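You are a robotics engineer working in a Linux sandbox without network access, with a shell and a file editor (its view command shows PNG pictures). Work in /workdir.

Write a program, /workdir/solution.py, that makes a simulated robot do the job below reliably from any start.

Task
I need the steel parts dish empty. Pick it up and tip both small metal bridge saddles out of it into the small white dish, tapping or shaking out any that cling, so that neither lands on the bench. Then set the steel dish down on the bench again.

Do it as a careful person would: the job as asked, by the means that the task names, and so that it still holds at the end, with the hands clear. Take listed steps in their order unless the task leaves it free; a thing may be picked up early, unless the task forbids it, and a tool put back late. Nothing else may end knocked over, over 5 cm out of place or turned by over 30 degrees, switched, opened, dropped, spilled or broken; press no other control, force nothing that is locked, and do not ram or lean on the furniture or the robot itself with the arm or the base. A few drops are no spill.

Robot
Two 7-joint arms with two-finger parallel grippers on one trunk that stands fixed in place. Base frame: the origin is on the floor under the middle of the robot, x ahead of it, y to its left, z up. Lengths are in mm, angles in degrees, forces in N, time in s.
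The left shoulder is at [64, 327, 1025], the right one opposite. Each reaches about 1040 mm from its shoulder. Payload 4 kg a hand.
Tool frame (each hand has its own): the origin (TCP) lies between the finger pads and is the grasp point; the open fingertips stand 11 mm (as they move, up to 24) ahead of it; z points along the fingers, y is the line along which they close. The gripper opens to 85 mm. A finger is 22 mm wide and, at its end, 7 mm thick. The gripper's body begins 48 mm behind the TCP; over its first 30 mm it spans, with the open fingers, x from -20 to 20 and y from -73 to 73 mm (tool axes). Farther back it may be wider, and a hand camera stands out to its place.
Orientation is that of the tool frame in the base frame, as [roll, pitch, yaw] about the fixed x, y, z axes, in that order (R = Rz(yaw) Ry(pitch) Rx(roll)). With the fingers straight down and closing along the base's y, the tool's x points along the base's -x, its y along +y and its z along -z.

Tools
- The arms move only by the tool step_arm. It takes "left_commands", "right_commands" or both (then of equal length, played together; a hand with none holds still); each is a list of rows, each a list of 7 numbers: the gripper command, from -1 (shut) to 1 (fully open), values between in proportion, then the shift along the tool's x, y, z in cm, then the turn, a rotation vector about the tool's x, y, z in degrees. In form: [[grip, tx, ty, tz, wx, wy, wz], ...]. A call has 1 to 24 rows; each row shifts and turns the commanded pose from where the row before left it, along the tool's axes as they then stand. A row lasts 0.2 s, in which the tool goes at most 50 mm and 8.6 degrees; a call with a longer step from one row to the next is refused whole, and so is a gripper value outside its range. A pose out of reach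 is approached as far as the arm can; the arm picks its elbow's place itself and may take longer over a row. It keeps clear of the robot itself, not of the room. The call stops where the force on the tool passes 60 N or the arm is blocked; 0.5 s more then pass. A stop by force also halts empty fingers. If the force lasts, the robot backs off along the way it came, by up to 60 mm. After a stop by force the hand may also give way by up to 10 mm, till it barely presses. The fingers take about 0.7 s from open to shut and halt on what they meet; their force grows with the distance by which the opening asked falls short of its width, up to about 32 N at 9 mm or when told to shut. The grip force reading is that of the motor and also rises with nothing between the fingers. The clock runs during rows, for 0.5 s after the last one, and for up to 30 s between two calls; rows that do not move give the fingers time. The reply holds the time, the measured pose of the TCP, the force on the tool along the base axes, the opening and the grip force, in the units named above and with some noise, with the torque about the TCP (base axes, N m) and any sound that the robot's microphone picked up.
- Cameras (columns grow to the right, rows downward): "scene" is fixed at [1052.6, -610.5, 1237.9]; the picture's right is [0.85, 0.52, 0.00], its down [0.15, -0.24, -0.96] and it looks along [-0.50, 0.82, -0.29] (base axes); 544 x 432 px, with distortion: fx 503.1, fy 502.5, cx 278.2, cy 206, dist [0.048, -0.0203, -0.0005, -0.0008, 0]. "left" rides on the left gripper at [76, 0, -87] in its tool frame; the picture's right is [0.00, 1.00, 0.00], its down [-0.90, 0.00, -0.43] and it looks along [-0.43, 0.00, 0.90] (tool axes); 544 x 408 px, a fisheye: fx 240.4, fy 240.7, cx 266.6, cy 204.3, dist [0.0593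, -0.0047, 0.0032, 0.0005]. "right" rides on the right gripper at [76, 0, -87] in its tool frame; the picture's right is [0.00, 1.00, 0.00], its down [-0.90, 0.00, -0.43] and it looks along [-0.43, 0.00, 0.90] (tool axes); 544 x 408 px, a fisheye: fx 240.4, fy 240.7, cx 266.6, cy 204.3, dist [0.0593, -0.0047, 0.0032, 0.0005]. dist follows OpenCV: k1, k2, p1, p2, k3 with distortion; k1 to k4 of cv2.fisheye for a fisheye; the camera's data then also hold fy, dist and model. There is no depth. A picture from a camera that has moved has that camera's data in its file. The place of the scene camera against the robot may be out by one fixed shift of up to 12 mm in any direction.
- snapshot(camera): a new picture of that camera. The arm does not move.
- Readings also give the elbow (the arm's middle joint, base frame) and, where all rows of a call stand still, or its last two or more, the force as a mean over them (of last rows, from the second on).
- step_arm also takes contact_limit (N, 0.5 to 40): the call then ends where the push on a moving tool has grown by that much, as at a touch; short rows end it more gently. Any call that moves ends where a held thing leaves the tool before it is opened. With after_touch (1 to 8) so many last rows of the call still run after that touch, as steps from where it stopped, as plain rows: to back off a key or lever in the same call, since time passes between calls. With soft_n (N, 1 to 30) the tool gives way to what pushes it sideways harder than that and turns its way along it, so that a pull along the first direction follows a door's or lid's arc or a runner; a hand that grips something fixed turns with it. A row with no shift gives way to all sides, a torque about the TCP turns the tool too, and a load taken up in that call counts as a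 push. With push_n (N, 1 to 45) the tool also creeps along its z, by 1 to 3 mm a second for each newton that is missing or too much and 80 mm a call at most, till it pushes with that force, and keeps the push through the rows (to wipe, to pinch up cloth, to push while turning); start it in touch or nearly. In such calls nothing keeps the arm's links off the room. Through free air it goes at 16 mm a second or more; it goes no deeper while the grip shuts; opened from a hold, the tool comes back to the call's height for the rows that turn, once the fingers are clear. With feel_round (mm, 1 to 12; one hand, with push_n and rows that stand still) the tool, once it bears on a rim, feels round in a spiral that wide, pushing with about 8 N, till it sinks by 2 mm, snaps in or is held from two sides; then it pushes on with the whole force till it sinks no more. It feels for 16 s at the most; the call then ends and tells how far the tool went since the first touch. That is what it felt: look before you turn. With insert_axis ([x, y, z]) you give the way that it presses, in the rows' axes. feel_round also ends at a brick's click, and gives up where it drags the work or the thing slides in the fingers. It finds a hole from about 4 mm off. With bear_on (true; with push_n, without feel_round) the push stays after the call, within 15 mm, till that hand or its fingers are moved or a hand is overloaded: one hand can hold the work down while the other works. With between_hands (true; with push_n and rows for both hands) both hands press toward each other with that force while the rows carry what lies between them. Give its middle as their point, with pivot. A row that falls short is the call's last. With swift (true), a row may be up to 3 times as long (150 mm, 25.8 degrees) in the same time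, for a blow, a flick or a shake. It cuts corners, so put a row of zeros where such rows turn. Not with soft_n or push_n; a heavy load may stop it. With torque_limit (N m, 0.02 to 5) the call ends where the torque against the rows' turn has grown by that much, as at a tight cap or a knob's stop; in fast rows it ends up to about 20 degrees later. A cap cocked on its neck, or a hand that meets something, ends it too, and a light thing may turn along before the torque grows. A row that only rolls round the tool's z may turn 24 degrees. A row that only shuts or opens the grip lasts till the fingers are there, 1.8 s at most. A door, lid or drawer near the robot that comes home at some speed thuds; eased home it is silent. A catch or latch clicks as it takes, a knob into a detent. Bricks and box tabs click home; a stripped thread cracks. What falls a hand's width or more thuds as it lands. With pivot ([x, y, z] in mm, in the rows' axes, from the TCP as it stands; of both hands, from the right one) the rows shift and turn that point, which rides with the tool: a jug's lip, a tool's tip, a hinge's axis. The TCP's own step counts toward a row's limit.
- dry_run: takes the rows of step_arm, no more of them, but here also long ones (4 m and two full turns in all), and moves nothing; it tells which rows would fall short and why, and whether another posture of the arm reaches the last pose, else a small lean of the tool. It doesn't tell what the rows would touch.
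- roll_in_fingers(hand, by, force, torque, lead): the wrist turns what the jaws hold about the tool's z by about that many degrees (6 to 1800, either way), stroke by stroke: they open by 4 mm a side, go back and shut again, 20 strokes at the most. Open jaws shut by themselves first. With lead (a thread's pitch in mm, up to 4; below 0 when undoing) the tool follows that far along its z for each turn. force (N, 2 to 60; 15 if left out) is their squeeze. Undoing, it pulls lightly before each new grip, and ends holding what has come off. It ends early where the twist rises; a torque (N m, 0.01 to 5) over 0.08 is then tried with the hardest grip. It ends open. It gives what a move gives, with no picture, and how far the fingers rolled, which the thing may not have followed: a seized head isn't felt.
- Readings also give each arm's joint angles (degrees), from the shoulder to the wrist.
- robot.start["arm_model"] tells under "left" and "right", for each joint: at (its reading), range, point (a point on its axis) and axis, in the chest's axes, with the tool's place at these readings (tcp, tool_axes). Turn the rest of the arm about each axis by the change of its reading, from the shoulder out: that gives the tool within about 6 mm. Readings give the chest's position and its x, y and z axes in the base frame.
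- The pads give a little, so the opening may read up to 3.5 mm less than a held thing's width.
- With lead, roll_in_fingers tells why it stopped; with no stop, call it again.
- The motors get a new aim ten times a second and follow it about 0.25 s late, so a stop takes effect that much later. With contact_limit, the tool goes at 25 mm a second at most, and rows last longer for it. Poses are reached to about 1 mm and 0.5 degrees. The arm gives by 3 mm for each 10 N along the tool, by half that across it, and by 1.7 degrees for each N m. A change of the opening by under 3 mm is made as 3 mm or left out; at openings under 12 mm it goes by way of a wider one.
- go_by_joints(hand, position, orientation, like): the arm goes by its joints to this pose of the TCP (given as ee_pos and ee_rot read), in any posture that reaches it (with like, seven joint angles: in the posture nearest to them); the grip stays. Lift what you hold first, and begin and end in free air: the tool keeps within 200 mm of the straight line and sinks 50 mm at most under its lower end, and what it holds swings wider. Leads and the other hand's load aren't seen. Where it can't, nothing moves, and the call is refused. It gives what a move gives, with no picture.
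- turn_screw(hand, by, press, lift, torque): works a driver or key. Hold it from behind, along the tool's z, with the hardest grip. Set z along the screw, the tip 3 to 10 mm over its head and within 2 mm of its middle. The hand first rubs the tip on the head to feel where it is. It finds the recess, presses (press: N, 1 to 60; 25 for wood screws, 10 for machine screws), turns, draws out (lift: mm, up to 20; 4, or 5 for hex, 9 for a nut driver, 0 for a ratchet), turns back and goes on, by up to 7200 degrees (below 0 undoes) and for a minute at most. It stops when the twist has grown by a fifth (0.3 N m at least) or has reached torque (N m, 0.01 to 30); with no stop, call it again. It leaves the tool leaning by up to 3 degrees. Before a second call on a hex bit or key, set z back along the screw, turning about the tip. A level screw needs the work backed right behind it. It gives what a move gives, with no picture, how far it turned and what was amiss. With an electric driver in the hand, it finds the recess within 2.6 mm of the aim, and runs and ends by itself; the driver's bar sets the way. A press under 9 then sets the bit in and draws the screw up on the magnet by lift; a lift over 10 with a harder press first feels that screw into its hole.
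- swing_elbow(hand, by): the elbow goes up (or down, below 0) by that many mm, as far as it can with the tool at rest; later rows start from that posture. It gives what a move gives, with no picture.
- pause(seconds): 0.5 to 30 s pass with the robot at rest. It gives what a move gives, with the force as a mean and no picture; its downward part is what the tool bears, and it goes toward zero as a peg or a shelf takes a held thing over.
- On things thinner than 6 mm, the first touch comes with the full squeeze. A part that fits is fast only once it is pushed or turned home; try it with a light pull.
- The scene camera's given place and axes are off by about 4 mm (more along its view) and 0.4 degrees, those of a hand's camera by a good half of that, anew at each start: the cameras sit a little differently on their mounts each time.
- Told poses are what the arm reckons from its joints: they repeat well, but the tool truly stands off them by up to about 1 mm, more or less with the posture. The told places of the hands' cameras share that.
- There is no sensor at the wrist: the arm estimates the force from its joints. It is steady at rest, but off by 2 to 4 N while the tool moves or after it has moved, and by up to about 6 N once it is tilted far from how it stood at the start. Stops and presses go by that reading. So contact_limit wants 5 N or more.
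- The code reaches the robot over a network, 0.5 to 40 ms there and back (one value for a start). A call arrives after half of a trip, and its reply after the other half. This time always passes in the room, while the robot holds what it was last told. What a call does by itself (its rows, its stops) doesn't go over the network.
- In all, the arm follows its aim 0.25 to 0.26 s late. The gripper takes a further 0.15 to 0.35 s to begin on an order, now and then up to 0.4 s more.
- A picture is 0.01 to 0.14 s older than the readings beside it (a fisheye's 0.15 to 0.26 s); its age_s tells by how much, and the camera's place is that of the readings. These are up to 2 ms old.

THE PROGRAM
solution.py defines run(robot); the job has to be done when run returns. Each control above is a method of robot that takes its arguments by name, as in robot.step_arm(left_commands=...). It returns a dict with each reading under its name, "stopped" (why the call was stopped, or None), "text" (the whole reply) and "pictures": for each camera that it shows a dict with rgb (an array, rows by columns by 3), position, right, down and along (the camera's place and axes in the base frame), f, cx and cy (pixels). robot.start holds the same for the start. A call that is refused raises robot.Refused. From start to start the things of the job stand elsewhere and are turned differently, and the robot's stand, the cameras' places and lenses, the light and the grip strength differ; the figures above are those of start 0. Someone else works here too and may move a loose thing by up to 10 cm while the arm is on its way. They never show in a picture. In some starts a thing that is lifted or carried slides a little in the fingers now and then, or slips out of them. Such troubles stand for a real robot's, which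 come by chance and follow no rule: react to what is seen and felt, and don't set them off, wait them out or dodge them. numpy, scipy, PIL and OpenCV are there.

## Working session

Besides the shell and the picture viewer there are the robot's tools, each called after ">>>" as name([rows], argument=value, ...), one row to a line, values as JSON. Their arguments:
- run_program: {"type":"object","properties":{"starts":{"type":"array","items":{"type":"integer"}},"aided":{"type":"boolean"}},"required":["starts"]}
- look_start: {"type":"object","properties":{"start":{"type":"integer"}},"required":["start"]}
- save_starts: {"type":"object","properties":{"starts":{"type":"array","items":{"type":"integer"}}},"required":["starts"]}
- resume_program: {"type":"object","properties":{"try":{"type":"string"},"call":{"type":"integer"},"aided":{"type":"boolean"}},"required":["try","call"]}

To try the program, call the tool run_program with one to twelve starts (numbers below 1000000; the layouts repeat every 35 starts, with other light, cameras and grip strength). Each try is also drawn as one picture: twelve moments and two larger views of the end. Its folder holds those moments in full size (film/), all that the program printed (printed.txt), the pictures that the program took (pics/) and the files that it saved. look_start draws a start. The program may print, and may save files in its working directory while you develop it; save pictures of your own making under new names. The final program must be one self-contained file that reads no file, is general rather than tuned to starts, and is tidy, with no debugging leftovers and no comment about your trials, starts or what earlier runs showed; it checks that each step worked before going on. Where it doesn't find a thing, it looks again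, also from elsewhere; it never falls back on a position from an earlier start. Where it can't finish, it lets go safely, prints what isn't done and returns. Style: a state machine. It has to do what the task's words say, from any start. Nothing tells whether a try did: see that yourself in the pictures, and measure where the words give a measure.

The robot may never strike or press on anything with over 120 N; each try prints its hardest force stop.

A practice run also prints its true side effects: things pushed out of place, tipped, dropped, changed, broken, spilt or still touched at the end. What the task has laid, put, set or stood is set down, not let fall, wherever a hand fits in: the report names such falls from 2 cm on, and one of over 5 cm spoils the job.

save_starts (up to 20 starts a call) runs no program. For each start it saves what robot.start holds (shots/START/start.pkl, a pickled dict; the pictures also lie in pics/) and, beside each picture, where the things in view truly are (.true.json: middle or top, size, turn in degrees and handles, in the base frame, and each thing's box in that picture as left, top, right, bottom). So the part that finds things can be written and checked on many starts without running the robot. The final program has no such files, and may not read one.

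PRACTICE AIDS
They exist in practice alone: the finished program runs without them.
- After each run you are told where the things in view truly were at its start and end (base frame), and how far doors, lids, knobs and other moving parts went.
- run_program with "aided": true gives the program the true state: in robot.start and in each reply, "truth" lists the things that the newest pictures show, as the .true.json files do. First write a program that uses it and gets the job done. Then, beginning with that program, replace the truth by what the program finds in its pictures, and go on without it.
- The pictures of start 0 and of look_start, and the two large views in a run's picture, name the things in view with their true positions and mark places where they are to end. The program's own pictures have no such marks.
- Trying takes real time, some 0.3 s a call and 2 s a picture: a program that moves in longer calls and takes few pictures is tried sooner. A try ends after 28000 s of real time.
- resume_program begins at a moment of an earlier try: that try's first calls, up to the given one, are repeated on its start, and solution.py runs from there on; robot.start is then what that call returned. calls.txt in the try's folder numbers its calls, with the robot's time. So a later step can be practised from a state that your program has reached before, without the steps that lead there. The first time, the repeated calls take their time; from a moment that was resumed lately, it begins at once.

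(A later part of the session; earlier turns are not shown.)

View /workdir/runs/022_start2040/film.png

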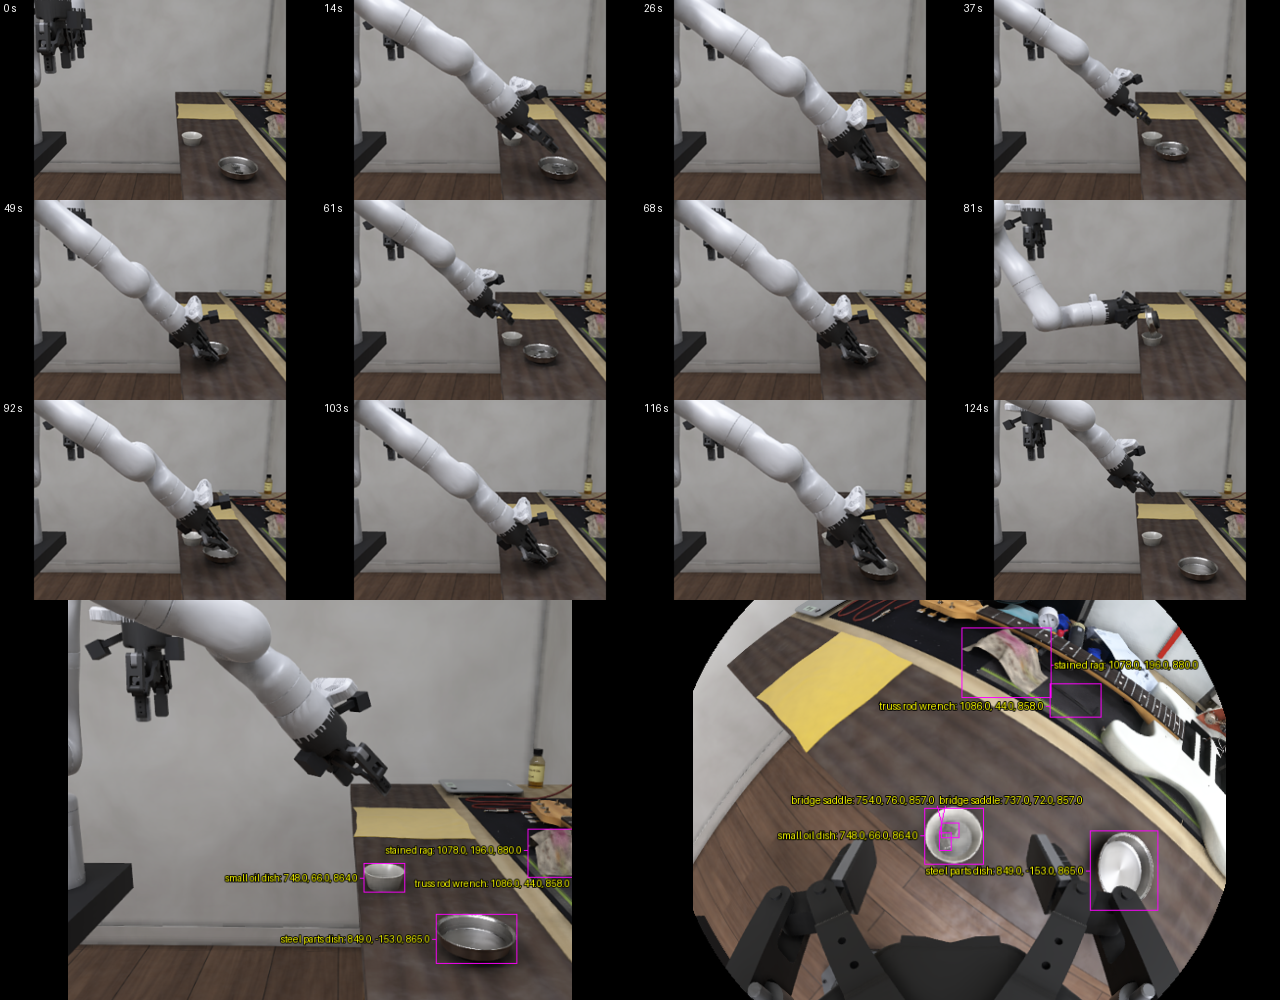

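View /workdir/runs/022_start2033/film.png

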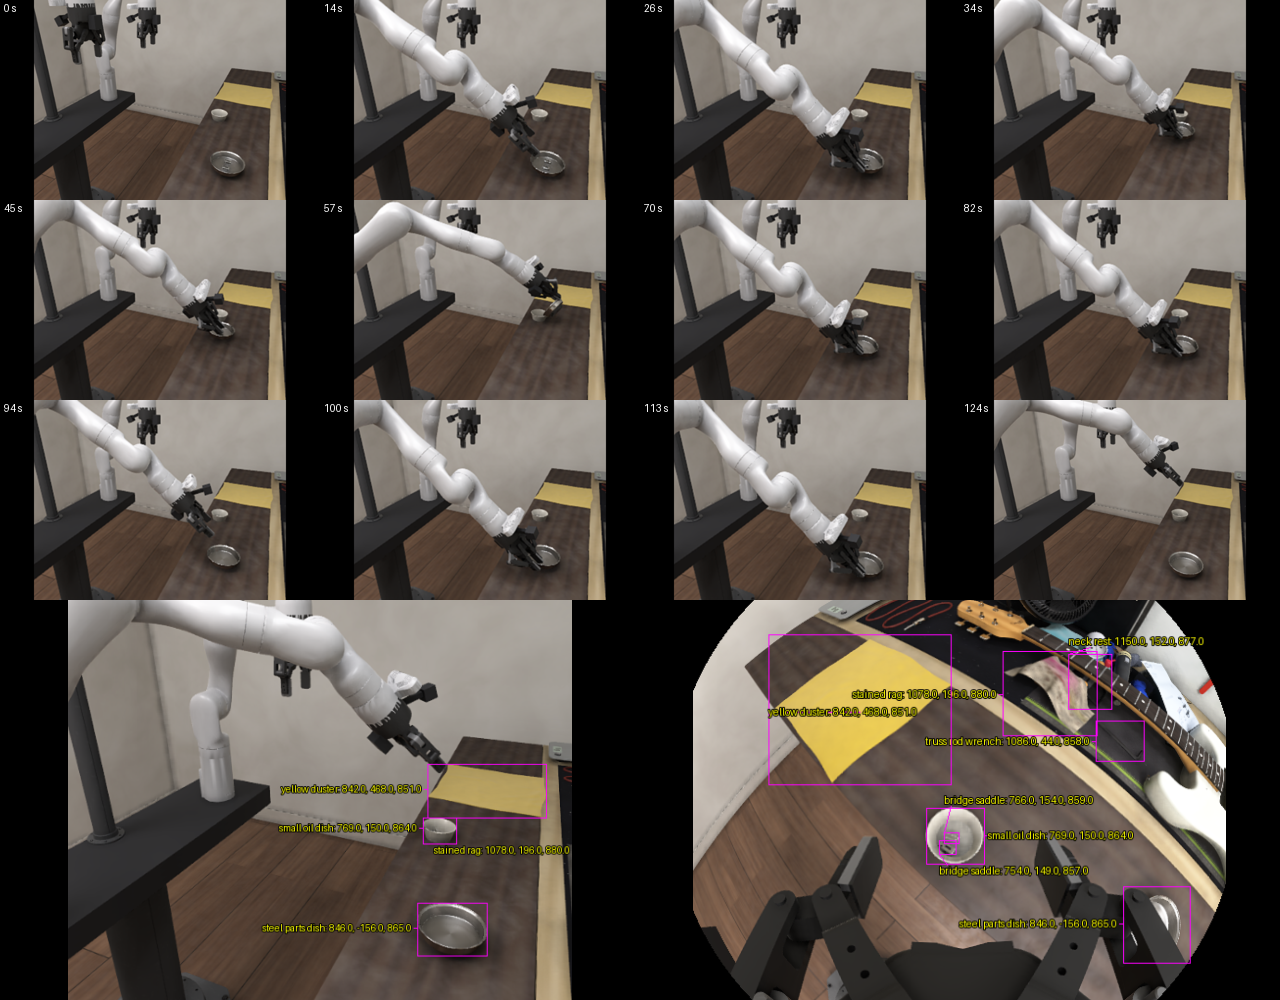

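>>> run_program(starts=[2043,2044,2045,2046,2047,2048,2049,2050,2051,2052,2053])

```text
start 2043: the program ran to its end; ended at 116 s after 93 calls; force stops 0; side effects: none; picture: runs/023_start2043/film.png
truly, at the start (base frame, mm): steel parts dish middle [800.0, -100.0, 865.0], turned -90.0 degrees; small oil dish middle [880.0, 152.0, 864.0], turned 2.0 degrees; bridge saddle middle [800.0, -115.0, 867.0], turned -90.0 degrees; bridge saddle middle [800.0, -85.0, 867.0], turned -90.0 degrees
truly, at the end (base frame, mm): steel parts dish middle [801.0, -99.0, 865.0], turned -3.0 degrees; small oil dish middle [878.0, 154.0, 864.0], turned 3.0 degrees; bridge saddle middle [878.0, 143.0, 857.0], turned 65.0 degrees; bridge saddle middle [875.0, 168.0, 859.0], turned -59.0 degrees; stained rag middle [1028.0, 246.0, 880.0], its own corners [[1011.0, 337.0, 854.0], [977.0, 166.0, 855.0], [1050.0, 157.0, 857.0], [1078.0, 306.0, 853.0]], 71% lying open; truss rod wrench middle [1036.0, 94.0, 858.0], turned -90.0 degrees; neck rest middle [1100.0, 202.0, 877.0], turned -90.0 degrees; felt polishing wheel middle [1117.0, 135.0, 867.0], turned to -0.0 degrees (shut 0.0, open 360.0); low e tuning key middle [1042.0, 412.0, 884.0], turned to 0.0 degrees (shut 0.0, open 360.0); grey ruled work mat middle [1085.0, -50.0, 854.0], turned -90.0 degrees; black bench mat middle [1133.0, 284.0, 851.0], turned -90.0 degrees; small oil bottle middle [1169.0, 192.0, 878.0], turned -90.0 degrees; white plug adapter middle [1191.0, 235.0, 907.0], turned 115.0 degrees; a string tuning key middle [1046.0, 448.0, 884.0], turned to 0.0 degrees (shut 0.0, open 360.0); white wire offcut middle [1170.0, 56.0, 865.0]; cordless rotary tool middle [1196.0,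 158.0, 881.0], turned 106.0 degrees
truly, parts that move: low e tuning key turns from 0 (shut) to 360 (open) degrees: 0 at the start, 0 to 0 on the way, 0 at the end; a string tuning key turns from 0 (shut) to 360 (open) degrees: 0 at the start, 0 to 0 on the way, 0 at the end; felt polishing wheel turns from 0 (shut) to 360 (open) degrees: -0 at the start, -0 to -0 on the way, -0 at the end; bass knob turns from 0 (shut) to 300 (open) degrees: 0 at the start, 0 to 0 on the way, 0 at the end
Trouble in LEVEL: stopped in row 6 (left hand): the held thing left the tool; the commanded pose is now the measured one
Trouble in CARRY: stopped in row 4 (left hand): the held thing left the tool; the commanded pose is now the measured one
Trouble in CARRY: stopped in row 6 (left hand): the held thing left the tool; the commanded pose is now the measured one
Done: the steel dish stands empty; saddles are seen in the white dish and none beside it.

start 2044: the program ran to its end; ended at 285 s after 196 calls; force stops 0; side effects: none; picture: runs/023_start2044/film.png
truly, at the start (base frame, mm): steel parts dish middle [900.0, -150.0, 865.0], turned -90.0 degrees; small oil dish middle [907.0, 167.0, 864.0], turned -112.0 degrees; bridge saddle middle [900.0, -165.0, 867.0], turned -90.0 degrees; bridge saddle middle [900.0, -135.0, 867.0], turned -90.0 degrees
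truly, at the end (base frame, mm): steel parts dish middle [940.0, 126.0, 878.0], turned 16.0 degrees; small oil dish middle [901.0, 174.0, 864.0], turned -110.0 degrees; bridge saddle middle [915.0, 177.0, 859.0], turned 116.0 degrees; bridge saddle middle [902.0, 172.0, 857.0], turned -157.0 degrees; stained rag middle [1128.0, 196.0, 880.0], its own corners [[1111.0, 288.0, 854.0], [1077.0, 116.0, 855.0], [1150.0, 107.0, 857.0], [1178.0, 256.0, 853.0]], 71% lying open; truss rod wrench middle [1136.0, 44.0, 858.0], turned -90.0 degrees; maple offcut middle [1138.0, 204.0, 880.0], turned -100.0 degrees; neck rest middle [1200.0, 152.0, 877.0], turned -90.0 degrees; yellow duster middle [892.0, 468.0, 851.0], its own corners [[758.0, 605.0, 851.0], [754.0, 345.0, 851.0], [1017.0, 338.0, 851.0], [1021.0, 598.0, 851.0]], 100% lying open; felt polishing wheel middle [1217.0, 85.0, 867.0], turned to -0.0 degrees (shut 0.0, open 360.0); low e tuning key middle [1142.0, 362.0, 884.0], turned to 0.0 degrees (shut 0.0, open 360.0); grey ruled work mat middle [1185.0, -100.0, 854.0], turned -90.0 degrees
truly, parts that move: low e tuning key turns from 0 (shut) to 360 (open) degrees: 0 at the start, 0 to 0 on the way, 0 at the end; a string tuning key turns from 0 (shut) to 360 (open) degrees: 0 at the start, 0 to 0 on the way, 0 at the end; felt polishing wheel turns from 0 (shut) to 360 (open) degrees: -0 at the start, -0 to -0 on the way, -0 at the end; d string tuning key turns from 0 (shut) to 360 (open) degrees: 0 at the start, 0 to 0 on the way, 0 at the end
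The steel dish has slid in the fingers; setting it down for a new grip.
Trouble in POUR: stopped in row 12 (left hand): the held thing left the tool; the commanded pose is now the measured one
The steel dish fell while tipped; a saddle may have been thrown out of sight.
Trouble in CHECK: the steel dish is not seen standing where it was
Trouble in RESCUE: the left arm fell short
Trouble in CHECK: the steel dish is not seen standing where it was
Trouble in RESCUE: the left arm fell short
Trouble in CHECK: the steel dish is not seen standing where it was
Trouble in RESCUE: the left arm fell short
Trouble in CHECK: the steel dish is not seen standing where it was
Trouble in RESCUE: the left arm fell short
Trouble in CHECK: the steel dish is not seen standing where it was
Trouble in RESCUE: the left arm fell short
Not done: emptying the steel dish (the left arm fell short).

start 2045: the program ran to its end; ended at 81 s after 63 calls; force stops 0; side effects: none; picture: runs/023_start2045/film.png
truly, at the start (base frame, mm): steel parts dish middle [900.0, -150.0, 865.0], turned -90.0 degrees; small oil dish middle [903.0, 110.0, 864.0], turned 36.0 degrees; bridge saddle middle [900.0, -165.0, 867.0], turned -90.0 degrees; bridge saddle middle [900.0, -135.0, 867.0], turned -90.0 degrees
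truly, at the end (base frame, mm): steel parts dish middle [899.0, -147.0, 865.0], turned -90.0 degrees; small oil dish middle [853.0, 25.0, 864.0], turned 37.0 degrees; bridge saddle middle [860.0, 15.0, 857.0], turned -148.0 degrees; bridge saddle middle [840.0, 36.0, 857.0], turned 140.0 degrees; truss rod wrench middle [1136.0, 44.0, 858.0], turned -90.0 degrees; stained rag middle [1128.0, 196.0, 880.0], its own corners [[1111.0, 287.0, 854.0], [1077.0, 116.0, 855.0], [1150.0, 107.0, 857.0], [1178.0, 256.0, 853.0]], 71% lying open; grey ruled work mat middle [1185.0, -100.0, 854.0], turned -90.0 degrees; neck rest middle [1200.0, 152.0, 877.0], turned -90.0 degrees; felt polishing wheel middle [1217.0, 85.0, 867.0], turned to -0.0 degrees (shut 0.0, open 360.0)
truly, parts that move: felt polishing wheel turns from 0 (shut) to 360 (open) degrees: -0 at the start, -0 to -0 on the way, -0 at the end; low e tuning key turns from 0 (shut) to 360 (open) degrees: 0 at the start, 0 to 0 on the way, 0 at the end; a string tuning key turns from 0 (shut) to 360 (open) degrees: 0 at the start, 0 to 0 on the way, 0 at the end
The steel dish has slid in the fingers; setting it down for a new grip.
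Trouble in CARRY: stopped in row 6 (right hand): the held thing left the tool; the commanded pose is now the measured one
Done: the steel dish stands empty; saddles are seen in the white dish and none beside it.

start 2046: the program ran to its end; ended at 86 s after 68 calls; force stops 0; side effects: none; picture: runs/023_start2046/film.png
truly, at the start (base frame, mm): steel parts dish middle [850.0, -50.0, 865.0], turned -90.0 degrees; small oil dish middle [818.0, 297.0, 864.0], turned -155.0 degrees; bridge saddle middle [850.0, -65.0, 867.0], turned -90.0 degrees; bridge saddle middle [850.0, -35.0, 867.0], turned -90.0 degrees
truly, at the end (base frame, mm): steel parts dish middle [851.0, -48.0, 865.0], turned -87.0 degrees; small oil dish middle [818.0, 297.0, 864.0], turned -155.0 degrees; bridge saddle middle [828.0, 304.0, 857.0], turned 115.0 degrees; bridge saddle middle [816.0, 284.0, 857.0], turned 123.0 degrees; yellow duster middle [842.0, 568.0, 851.0], its own corners [[708.0, 705.0, 851.0], [704.0, 445.0, 851.0], [967.0, 437.0, 851.0], [971.0, 698.0, 851.0]], 100% lying open; stained rag middle [1078.0, 296.0, 880.0], its own corners [[1061.0, 387.0, 854.0], [1027.0, 216.0, 855.0], [1100.0, 207.0, 857.0], [1128.0, 356.0, 853.0]], 71% lying open; maple offcut middle [1088.0, 304.0, 880.0], turned -100.0 degrees; truss rod wrench middle [1086.0, 144.0, 858.0], turned -90.0 degrees; low e tuning key middle [1092.0, 462.0, 884.0], turned to 0.0 degrees (shut 0.0, open 360.0); neck rest middle [1150.0, 252.0, 877.0], turned -90.0 degrees; a string tuning key middle [1096.0, 498.0, 884.0], turned to 0.0 degrees (shut 0.0, open 360.0); d string tuning key middle [1099.0, 534.0, 884.0], turned to 0.0 degrees (shut 0.0, open 360.0); felt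 polishing wheel middle [1167.0, 185.0, 867.0], turned to -0.0 degrees (shut 0.0, open 360.0)
truly, parts that move: low e tuning key turns from 0 (shut) to 360 (open) degrees: 0 at the start, 0 to 0 on the way, 0 at the end; a string tuning key turns from 0 (shut) to 360 (open) degrees: 0 at the start, 0 to 0 on the way, 0 at the end; d string tuning key turns from 0 (shut) to 360 (open) degrees: 0 at the start, 0 to 0 on the way, 0 at the end; felt polishing wheel turns from 0 (shut) to 360 (open) degrees: -0 at the start, -0 to -0 on the way, -0 at the end
Done: the steel dish stands empty; saddles are seen in the white dish and none beside it.

start 2047: the program ran to its end; ended at 56 s after 43 calls; force stops 0; side effects: none; picture: runs/023_start2047/film.png
truly, at the start (base frame, mm): steel parts dish middle [850.0, -50.0, 865.0], turned -90.0 degrees; small oil dish middle [868.0, 197.0, 864.0], turned 168.0 degrees; bridge saddle middle [850.0, -65.0, 867.0], turned -90.0 degrees; bridge saddle middle [850.0, -35.0, 867.0], turned -90.0 degrees
truly, at the end (base frame, mm): steel parts dish middle [846.0, -50.0, 865.0], turned -85.0 degrees; small oil dish middle [868.0, 197.0, 864.0], turned 168.0 degrees; bridge saddle middle [876.0, 211.0, 864.0], turned 14.0 degrees; bridge saddle middle [876.0, 197.0, 857.0], turned 134.0 degrees; stained rag middle [1078.0, 296.0, 880.0], its own corners [[1061.0, 388.0, 854.0], [1027.0, 216.0, 855.0], [1100.0, 207.0, 857.0], [1128.0, 356.0, 853.0]], 71% lying open; truss rod wrench middle [1086.0, 144.0, 858.0], turned -90.0 degrees; maple offcut middle [1088.0, 304.0, 880.0], turned -100.0 degrees; neck rest middle [1150.0, 252.0, 877.0], turned -90.0 degrees; felt polishing wheel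 middle [1167.0, 185.0, 867.0], turned to -0.0 degrees (shut 0.0, open 360.0); low e tuning key middle [1092.0, 462.0, 884.0], turned to 0.0 degrees (shut 0.0, open 360.0); yellow duster middle [842.0, 568.0, 851.0], its own corners [[708.0, 705.0, 851.0], [704.0, 445.0, 851.0], [967.0, 438.0, 851.0], [971.0, 698.0, 851.0]], 100% lying open; grey ruled work mat middle [1135.0, 0.0, 854.0], turned -90.0 degrees; black bench mat middle [1183.0, 334.0, 851.0], turned -90.0 degrees; small oil bottle middle [1219.0, 242.0, 878.0], turned -90.0 degrees; a string tuning key middle [1096.0, 498.0, 884.0], turned to 0.0 degrees (shut 0.0, open 360.0); white plug adapter middle [1241.0, 286.0, 907.0], turned 115.0 degrees
truly, parts that move: felt polishing wheel turns from 0 (shut) to 360 (open) degrees: -0 at the start, -0 to -0 on the way, -0 at the end; low e tuning key turns from 0 (shut) to 360 (open) degrees: 0 at the start, 0 to 0 on the way, 0 at the end; a string tuning key turns from 0 (shut) to 360 (open) degrees: 0 at the start, 0 to 0 on the way, 0 at the end
Done: the steel dish stands empty; saddles are seen in the white dish and none beside it.

start 2048: the program ran to its end; ended at 54 s after 42 calls; force stops 0; side effects: none; picture: runs/023_start2048/film.png
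truly, at the start (base frame, mm): steel parts dish middle [800.0, -100.0, 865.0], turned -90.0 degrees; small oil dish middle [798.0, 129.0, 864.0], turned 156.0 degrees; bridge saddle middle [800.0, -115.0, 867.0], turned -90.0 degrees; bridge saddle middle [800.0, -85.0, 867.0], turned -90.0 degrees
truly, at the end (base frame, mm): steel parts dish middle [800.0, -101.0, 865.0], turned -90.0 degrees; small oil dish middle [798.0, 129.0, 864.0], turned 156.0 degrees; bridge saddle middle [785.0, 125.0, 859.0], turned -137.0 degrees; bridge saddle middle [792.0, 135.0, 857.0], turned -169.0 degrees; truss rod wrench middle [1036.0, 94.0, 858.0], turned -90.0 degrees; stained rag middle [1028.0, 246.0, 880.0], its own corners [[1011.0, 338.0, 854.0], [977.0, 166.0, 855.0], [1050.0, 157.0, 857.0], [1078.0, 306.0, 853.0]], 71% lying open; maple offcut middle [1038.0, 254.0, 880.0], turned -100.0 degrees; neck rest middle [1100.0, 202.0, 877.0], turned -90.0 degrees; felt polishing wheel middle [1117.0, 135.0, 867.0], turned to -0.0 degrees (shut 0.0, open 360.0); grey ruled work mat middle [1085.0, -50.0, 854.0], turned -90.0 degrees; small oil bottle middle [1169.0, 192.0, 878.0], turned -90.0 degrees; black key case middle [1173.0, 46.0, 859.0], turned -82.0 degrees; low e tuning key middle [1042.0, 412.0, 884.0], turned to 0.0 degrees (shut 0.0, open 360.0)
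truly, parts that move: felt polishing wheel turns from 0 (shut) to 360 (open) degrees: -0 at the start, -0 to -0 on the way, -0 at the end; low e tuning key turns from 0 (shut) to 360 (open) degrees: 0 at the start, 0 to 0 on the way, 0 at the end; a string tuning key turns from 0 (shut) to 360 (open) degrees: 0 at the start, 0 to 0 on the way, 0 at the end
Done: the steel dish stands empty; saddles are seen in the white dish and none beside it.

start 2049: the program ran to its end; ended at 62 s after 47 calls; force stops 0; side effects: none; picture: runs/023_start2049/film.png
truly, at the start (base frame, mm): steel parts dish middle [850.0, -100.0, 865.0], turned -90.0 degrees; small oil dish middle [730.0, 262.0, 864.0], turned -90.0 degrees; bridge saddle middle [850.0, -115.0, 867.0], turned -90.0 degrees; bridge saddle middle [850.0, -85.0, 867.0], turned -90.0 degrees
truly, at the end (base frame, mm): steel parts dish middle [847.0, -105.0, 865.0], turned -88.0 degrees; small oil dish middle [730.0, 262.0, 864.0], turned -90.0 degrees; bridge saddle middle [737.0, 247.0, 859.0], turned 133.0 degrees; bridge saddle middle [718.0, 252.0, 857.0], turned 35.0 degrees; yellow duster middle [842.0, 518.0, 851.0], its own corners [[708.0, 655.0, 851.0], [704.0, 395.0, 851.0], [967.0, 387.0, 851.0], [971.0, 648.0, 851.0]], 100% lying open; stained rag middle [1078.0, 246.0, 880.0], its own corners [[1061.0, 337.0, 854.0], [1027.0, 166.0, 855.0], [1100.0, 157.0, 857.0], [1128.0, 306.0, 853.0]], 71% lying open; maple offcut middle [1088.0, 254.0, 880.0], turned -100.0 degrees; truss rod wrench middle [1086.0, 94.0, 858.0], turned -90.0 degrees
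truly, parts that move: low e tuning key turns from 0 (shut) to 360 (open) degrees: 0 at the start, 0 to 0 on the way, 0 at the end; felt polishing wheel turns from 0 (shut) to 360 (open) degrees: -0 at the start, -0 to -0 on the way, -0 at the end; a string tuning key turns from 0 (shut) to 360 (open) degrees: 0 at the start, 0 to 0 on the way, 0 at the end; d string tuning key turns from 0 (shut) to 360 (open) degrees: 0 at the start, 0 to 0 on the way, 0 at the end
Done: the steel dish stands empty; saddles are seen in the white dish and none beside it.

start 2050: the program ran to its end; ended at 74 s after 59 calls; force stops 0; side effects: none; picture: runs/023_start2050/film.png
truly, at the start (base frame, mm): steel parts dish middle [850.0, -50.0, 865.0], turned -90.0 degrees; small oil dish middle [822.0, 106.0, 864.0], turned -106.0 degrees; bridge saddle middle [850.0, -65.0, 867.0], turned -90.0 degrees; bridge saddle middle [850.0, -35.0, 867.0], turned -90.0 degrees
truly, at the end (base frame, mm): steel parts dish middle [849.0, -51.0, 865.0], turned -51.0 degrees; small oil dish middle [754.0, 110.0, 864.0], turned -106.0 degrees; bridge saddle middle [754.0, 99.0, 857.0], turned 88.0 degrees; bridge saddle middle [771.0, 109.0, 859.0], turned 35.0 degrees; truss rod wrench middle [1086.0, 144.0, 858.0], turned -90.0 degrees; stained rag middle [1078.0, 296.0, 880.0], its own corners [[1061.0, 387.0, 854.0], [1027.0, 216.0, 855.0], [1100.0, 207.0, 857.0], [1128.0, 356.0, 853.0]], 71% lying open
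truly, parts that move: felt polishing wheel turns from 0 (shut) to 360 (open) degrees: -0 at the start, -0 to -0 on the way, -0 at the end
Trouble in LEVEL: stopped in row 12 (right hand): the held thing left the tool; the commanded pose is now the measured one
Done: the steel dish stands empty; saddles are seen in the white dish and none beside it.

start 2051: the program ran to its end; ended at 54 s after 42 calls; force stops 0; side effects: none; picture: runs/023_start2051/film.png
truly, at the start (base frame, mm): steel parts dish middle [800.0, -50.0, 865.0], turned -90.0 degrees; small oil dish middle [691.0, 167.0, 864.0], turned 128.0 degrees; bridge saddle middle [800.0, -65.0, 867.0], turned -90.0 degrees; bridge saddle middle [800.0, -35.0, 867.0], turned -90.0 degrees
truly, at the end (base frame, mm): steel parts dish middle [798.0, -52.0, 865.0], turned -87.0 degrees; small oil dish middle [691.0, 167.0, 864.0], turned 128.0 degrees; bridge saddle middle [681.0, 159.0, 859.0], turned -126.0 degrees; bridge saddle middle [693.0, 167.0, 857.0], turned -63.0 degrees; truss rod wrench middle [1036.0, 144.0, 858.0], turned -90.0 degrees; stained rag middle [1028.0, 296.0, 880.0], its own corners [[1011.0, 387.0, 854.0], [977.0, 216.0, 855.0], [1050.0, 207.0, 857.0], [1078.0, 356.0, 853.0]], 71% lying open
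truly, parts that move: felt polishing wheel turns from 0 (shut) to 360 (open) degrees: -0 at the start, -0 to -0 on the way, -0 at the end; low e tuning key turns from 0 (shut) to 360 (open) degrees: 0 at the start, 0 to 0 on the way, 0 at the end
Done: the steel dish stands empty; saddles are seen in the white dish and none beside it.

start 2052: the program ran to its end; ended at 55 s after 42 calls; force stops 0; side effects: none; picture: runs/023_start2052/film.png
truly, at the start (base frame, mm): steel parts dish middle [850.0, -100.0, 865.0], turned -90.0 degrees; small oil dish middle [816.0, 154.0, 864.0], turned 107.0 degrees; bridge saddle middle [850.0, -115.0, 867.0], turned -90.0 degrees; bridge saddle middle [850.0, -85.0, 867.0], turned -90.0 degrees
truly, at the end (base frame, mm): steel parts dish middle [848.0, -103.0, 865.0], turned -87.0 degrees; small oil dish middle [816.0, 154.0, 864.0], turned 107.0 degrees; bridge saddle middle [767.0, 162.0, 853.0], turned -40.0 degrees; bridge saddle middle [826.0, 151.0, 857.0], turned -170.0 degrees; truss rod wrench middle [1086.0, 94.0, 858.0], turned -90.0 degrees; stained rag middle [1078.0, 246.0, 880.0], its own corners [[1061.0, 337.0, 854.0], [1027.0, 166.0, 855.0], [1100.0, 157.0, 857.0], [1128.0, 306.0, 853.0]], 71% lying open; neck rest middle [1150.0, 202.0, 877.0], turned -90.0 degrees; felt polishing wheel middle [1167.0, 135.0, 867.0], turned to -0.0 degrees (shut 0.0, open 360.0); grey ruled work mat middle [1135.0, -50.0, 854.0], turned -90.0 degrees; yellow duster middle [842.0, 518.0, 851.0], its own corners [[708.0, 655.0, 851.0], [704.0, 395.0, 851.0], [967.0, 387.0, 851.0], [971.0, 648.0, 851.0]], 100% lying open
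truly, parts that move: felt polishing wheel turns from 0 (shut) to 360 (open) degrees: -0 at the start, -0 to -0 on the way, -0 at the end; low e tuning key turns from 0 (shut) to 360 (open) degrees: 0 at the start, 0 to 0 on the way, 0 at the end; a string tuning key turns from 0 (shut) to 360 (open) degrees: 0 at the start, 0 to 0 on the way, 0 at the end
Not done: the steel dish stands empty, but a saddle seems to lie on the bench.

start 2053: the program ran to its end; ended at 55 s after 42 calls; force stops 0; side effects: none; picture: runs/023_start2053/film.png
truly, at the start (base frame, mm): steel parts dish middle [800.0, -100.0, 865.0], turned -90.0 degrees; small oil dish middle [829.0, 67.0, 864.0], turned -154.0 degrees; bridge saddle middle [800.0, -115.0, 867.0], turned -90.0 degrees; bridge saddle middle [800.0, -85.0, 867.0], turned -90.0 degrees
truly, at the end (base frame, mm): steel parts dish middle [798.0, -102.0, 865.0], turned -89.0 degrees; small oil dish middle [829.0, 67.0, 864.0], turned -153.0 degrees; bridge saddle middle [836.0, 56.0, 857.0], turned -62.0 degrees; bridge saddle middle [816.0, 62.0, 859.0], turned 137.0 degrees; truss rod wrench middle [1036.0, 94.0, 858.0], turned -90.0 degrees; stained rag middle [1028.0, 246.0, 880.0], its own corners [[1011.0, 337.0, 854.0], [977.0, 166.0, 855.0], [1050.0, 157.0, 857.0], [1078.0, 306.0, 853.0]], 71% lying open; grey ruled work mat middle [1085.0, -50.0, 854.0], turned -90.0 degrees; felt polishing wheel middle [1117.0, 135.0, 867.0], turned to -0.0 degrees (shut 0.0, open 360.0); neck rest middle [1100.0, 202.0, 877.0], turned -90.0 degrees; electric guitar middle [1102.0, 40.0, 885.0], turned -90.0 degrees; black key case middle [1173.0, 46.0, 859.0], turned -82.0 degrees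; long blue microfibre cloth middle [1190.0, 106.0, 869.0]; small oil bottle middle [1169.0, 192.0, 878.0], turned -90.0 degrees
truly, parts that move: felt polishing wheel turns from 0 (shut) to 360 (open) degrees: -0 at the start, -0 to -0 on the way, -0 at the end; rotary tool switch slides from 0 (shut) to 8 (open) mm: 0 at the start, 0 to 0 on the way, 0 at the end; low e tuning key turns from 0 (shut) to 360 (open) degrees: 0 at the start, 0 to 0 on the way, 0 at the end
Done: the steel dish stands empty; saddles are seen in the white dish and none beside it.
```

View /workdir/runs/023_start2052/film.png

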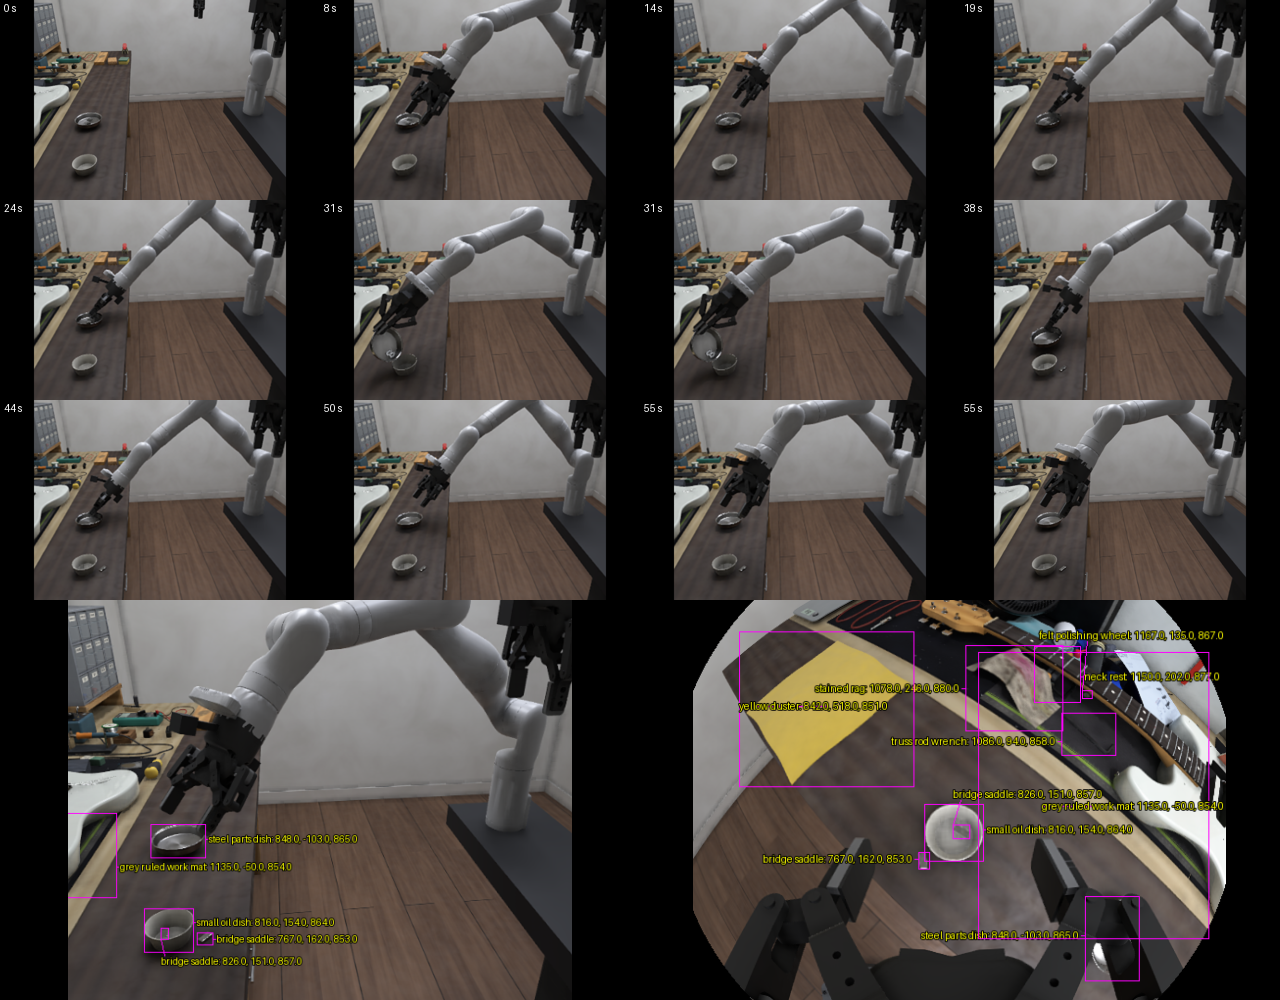

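```bash
cd /workdir; ls dev; cat dev/harness.py; cat runs/023_start2052/calls.txt | tr '\n' ';'; ls runs/023_start2052/pics | grep png | tr '\n' ' '
```

```text
base.py
brief.sh
cam.py
drop.py
e1.py
e2.py
e3.py
e4.py
e5.py
evalfind.py
evalfit.py
force.py
geo.py
harness.py
kin.py
load.py
mont.py
msnap.py
ov.py
plan.py
prof.py
show.sh
slides.py
solution_016.py
solution_019.py
src_v011
sum.sh
t1.py
t2.py


# ================= harness
import builtins, pickle, time, traceback
LOG = open('log.txt', 'w')
def log(*a): builtins.print(*a, file=LOG, flush=True)
def print(*a): log('PRINT', *a); builtins.print(*a)
def r1(v): return None if v is None else np.round(v, 1).tolist()
_P = Picture.__init__; PICS = []
def _pi(s, data, shift=0.0):
    _P(s, data, shift); s.n = len(PICS); s.im = cv2.resize(np.asarray(data['rgb'])[:, :, ::-1], None, fx=1, fy=1).copy(); s.data = data; s.shift = shift; PICS.append(s); s.tag = CUR[0]
Picture.__init__ = _pi; CUR = ['']
_fit, _find, _shows = fit_dish, find_rim, shows_parts
def fit_dish(p, shape, guess, spread):
    pose, s = _fit(p, shape, guess, spread)
    for rad, z, _ in shape.rings:
        for q in np.round(p.project(pose.place(circle(rad, z, 36)))).astype(int):
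            if 0 <= q[0] < p.im.shape[1] and 0 <= q[1] < p.im.shape[0]: p.im[q[1], q[0]] = (0, 0, 255)
    log('   fit', p.n, shape.name[:5], r1(pose.p), 'd', r1((guess.inverse() * pose).p), 'tilt', round(pose.tilt()), 'sup', round(s, 2)); return pose, s
def find_rim(p, shape, *a):
    m, s = _find(p, shape, *a)
    if a[1][0] > 100: log('   rim', p.n, shape.name[:5], r1(m), 'score', round(s, 2))
    return m, s
def shows_parts(p, shape, pose):
    r = _shows(p, shape, pose); log('   parts', p.n, shape.name[:5], r); return r
_sf = sight_fallen
def sight_fallen(p, w):
    global fit_dish
    keep = fit_dish; fit_dish = _fit; r = _sf(p, w); fit_dish = keep
    log('   FALLEN', p.n, r and (r1(r.place([0, 0, -14.5])), round(r.tilt())), 'true', [(t['centre'], t['tilt']) for t in TRUTH if 'steel parts' in t['name']]); return r
def wrap(name):
    f = getattr(Job, name)
    def g(s):
        CUR[0] = name; log(name.upper(), 't', max(a.reply['time_s'] for a in s.arms))
        r = f(s)
        if name in ('look', 'check', 'rescue'): log('   pinch', s.arm.name, s.pinch.side, s.pinch.lean, s.handing_over)
        if name == 'grasp': log('   bench', round(s.bench, 1), 'shift', round(s.arm.camera_shift, 1), 'w', s.first_width, s.arm.read('finger_force'), 'hold', r1((s.pinch.tool * s.hold).p))
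        return r
    setattr(Job, name, g)
for st in State:
    if st is not State.DONE: wrap(st.name.lower())
_wh = Job.watch_hold
def wh(s):
    r = _wh(s); d = s.first_hold.inverse() * s.hold
    log('   hold', r1(d.p), round(d.tilt()), 'w', s.arm.read('width'), 'slide', round(s.slide(), 1)); return r
Job.watch_hold = wh
_fo = Arm.follow
def fo(s, poses, **k):
    r = _fo(s, poses, **k)
    log('   mv', s.name[0], s.reply['time_s'], r, r1(s.pose().offset(poses[-1])), np.round(s.read('joint angles')).astype(int).tolist(), 'F', s.read('wrist_force'), (s.reply['stopped'] or '')[:90])
    for l in s.reply['text'].split('\n'):
        if not l.startswith(('left', 'right', 'time_s', 'chest', 'stopped', 'done')): log('   TEXT', l)
    return r
Arm.follow = fo
class Spy:
    def __init__(s, r): s.r = r; s.truth = None
    def __getattr__(s, n): return getattr(s.r, n)
    def snapshot(s, **k):
        r = s.r.snapshot(**k); TRUTH[:] = r.get('truth', []); return r
TRUTH = []; HOLDS = []
def T(n): return [np.array(t['centre']) for t in TRUTH if t['name'] == n]
_wh2 = Job.watch_hold
def wh2(s):
    before = s.arm.pose() * s.hold
    p, d = _wh2(s)
    if T('steel parts dish'):
        c = T('steel parts dish')[0]
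        HOLDS.append(dict(n=p.n, clear=p.clear.copy(), tool=(s.arm.pose().p, s.arm.pose().R), first=(s.first_hold.p, s.first_hold.R), w=s.arm.read('width'), w0=s.first_width, c=c, grasp=s.visits[State.GRASP], tilt=[t['tilt'] for t in TRUTH if t['name'] == 'steel parts dish'][0], saddles=T('bridge saddle')))
        log('   TRUE err', r1((d.place([0, 0, -14.5]) - c) @ d.R), 'tilt', round(d.tilt()), [t['tilt'] for t in TRUTH if t['name'] == 'steel parts dish'], 'saddles', [np.round((x - c) @ d.R).tolist() for x in T('bridge saddle') if np.linalg.norm(x - c) < 45])
    return p, d
Job.watch_hold = wh2
_ww = Job.watch_white
def ww(s, *a):
    r = _ww(s, *a)
    if T('small oil dish'): log('   TRUE white err', r, r1((s.white - T('small oil dish')[0] - 14 * UP)))
    return r
Job.watch_white = ww
_sw = Job.sight_white
def sw(s, p, d, margin):
    r = _sw(s, p, d, margin)
    if not p.fisheye: log('   SCENE white', None if r is None else r1(r - s.white), 'true moved', [r1(x - s.white) for x in T('small oil dish')])
    return r
Job.sight_white = sw
_lo = Job.locate
def lo(s, shape, *a):
    n = len(PICS); r = _lo(s, shape, *a); t = T('small oil dish' if shape is WHITE else 'steel parts dish')
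    log('   LOCATED', shape.name[:5], 'views', len(PICS) - n, 'err', [r1((r[0] - x)[:2]) for x in t]); return r
Job.locate = lo
_cf = Job.confirm
def cf(s):
    r = _cf(s)
    if T('small oil dish'):
        A = s.pinch.axes(s.white, 90); log('   TRUE landed (out, side, up)', [np.round(((x - T('small oil dish')[0]) @ A)[::-1]).tolist() for x in T('bridge saddle')])
    return r
Job.confirm = cf
def run(robot):
    j = Job(Spy(robot))
    try: j.run()
    except Exception: log(traceback.format_exc()); builtins.print('CRASH')
    for a in j.arms: a.park()
    pickle.dump(HOLDS, open('holds.pkl', 'wb'))
    log('END', dict((k.name, v) for k, v in j.visits.items()))
    for p in PICS:
        cv2.putText(p.im, f'{p.n} {p.tag}', (5, 395), 0, 0.6, (0, 255, 255), 1); cv2.imwrite(f'ov_{p.n:02d}.jpg', p.im, [1, 92])
    pickle.dump([(p.tag, p.data, p.shift, p.clear) for p in PICS], open('pictures.pkl', 'wb'))
1 7.8 s go_by_joints;2 8.9 s step_arm;3 8.9 s snapshot;4 10.2 s step_arm;5 10.2 s snapshot;6 12.6 s step_arm;7 12.6 s snapshot;8 13.9 s step_arm;9 13.9 s snapshot;10 15.8 s step_arm;11 15.9 s snapshot;12 17.6 s step_arm;13 18.9 s step_arm;14 22.0 s step_arm;15 22.7 s step_arm;16 24.5 s step_arm;17 24.5 s snapshot;18 26.0 s step_arm;19 26.0 s snapshot;20 28.0 s step_arm;21 28.0 s snapshot;22 30.8 s step_arm;23 30.8 s snapshot;24 34.0 s step_arm;25 34.0 s snapshot;26 38.1 s step_arm;27 38.1 s snapshot;28 40.1 s step_arm;29 40.1 s snapshot;30 41.1 s step_arm;31 43.9 s step_arm;32 45.4 s step_arm;33 47.0 s step_arm;34 48.9 s step_arm;35 48.9 s snapshot;36 50.2 s step_arm;37 50.2 s snapshot;38 52.7 s step_arm;39 52.7 s snapshot;40 54.0 s step_arm;41 54.0 s snapshot;42 55.4 s step_arm;000_left.png 000_right.png 000_scene.png 004_right.png 006_right.png 008_right.png 011_right.png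 013_right.png 021_right.png 023_right.png 025_right.png 028_right.png 030_right.png 033_right.png 035_right.png 042_right.png 045_right.png 047_right.png 049_right.png 
```

```bash
cd /workdir && python3 - <<'E'
from PIL import Image, ImageDraw
import glob
d='runs/023_start2052/pics/'
names=['025','028','030','033']
W=Image.new('RGB',(660*2,520*2))
for i,n in enumerate(names):
    im=Image.open(d+n+'_right.png').convert('RGB').crop((40,130,304,338)).resize((660,520),Image.LANCZOS)
    ImageDraw.Draw(im).text((5,5),n,fill=(255,255,0))
    W.paste(im,(660*(i%2),520*(i//2)))
W.save('/tmp/m.png')
E
grep -h "TRUE landed" runs/01[0-8]*/log.txt | wc -l; ls runs | cut -d_ -f1 | uniq -c | tr '\n' ' '; cat dev/brief.sh; cat dev/drop.py | head -60
```

```text
60
      1 003       1 004       1 005       4 006      12 007       4 008      12 009      12 010      10 011       4 012       6 013       6 014       4 015       6 016      12 017      12 018      12 019       1 020       1 021      12 022      11 023 #!/bin/bash
for d in "$@"; do echo -n "${d##*start}:$(grep -h landed $d/log.txt | sed 's/.*up)//; s/\.0//g' | tr -d ' ') "; grep -h 'TEXT\|Traceback\|Error' $d/log.txt | cut -c1-200; done; echo

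# ---- emulated drops at a chosen tilt, by the layout
_run = run
def run(robot):
    w = [t['centre'] for t in robot.start['truth'] if t['name'] == 'small oil dish'][0]
    table = {(840, -9): 66, (736, 219): 85, (785, 181): 90, (857, 94): 103, (789, 99): 81, (829, 3): 97, (936, 145): 75, (735, -124): 90, (895, 132): 110}
    tilt = [v for k, v in table.items() if abs(k[0] - w[0]) < 3 and abs(k[1] - w[1]) < 3][0]
    done = [False]
    def drop(s):
        done[0] = True; s.arm.set_grip(-0.62); s.arm.set_grip(-0.62); s.arm.look(); s.arm.set_grip(SHUT); log('DROPPED', tilt, s.arm.read('width'))
        s.robot.snapshot(camera='scene'); log('   TRUTH', [(t['name'], t['centre'], t.get('tilt')) for t in TRUTH if 'dish' in t['name'] or 'saddle' in t['name']])
        raise Trouble('emulated drop')
    tl, po = Job.tilt, Job.pour
    def t(s):
        if not done[0] and tilt < 60:
            s.tilted = True
            s.swing_dish([d for d in s.pinch.tilting(s.steel + CARRY_HEIGHT * UP, s.white)[1:] if d.tilt() < tilt + 2]); drop(s)
        return tl(s)
    def p(s):
        if not done[0]:
            s.move_dish([s.pinch.pouring(s.white, x) for x in (60, 66, 72, 75, 81, 85, 90, 93, 97, 103, 110) if x <= tilt]); drop(s)
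        return po(s)
    Job.tilt, Job.pour = t, p
    Job.LIMITS[State.FIND] = 2
    _run(robot)
```

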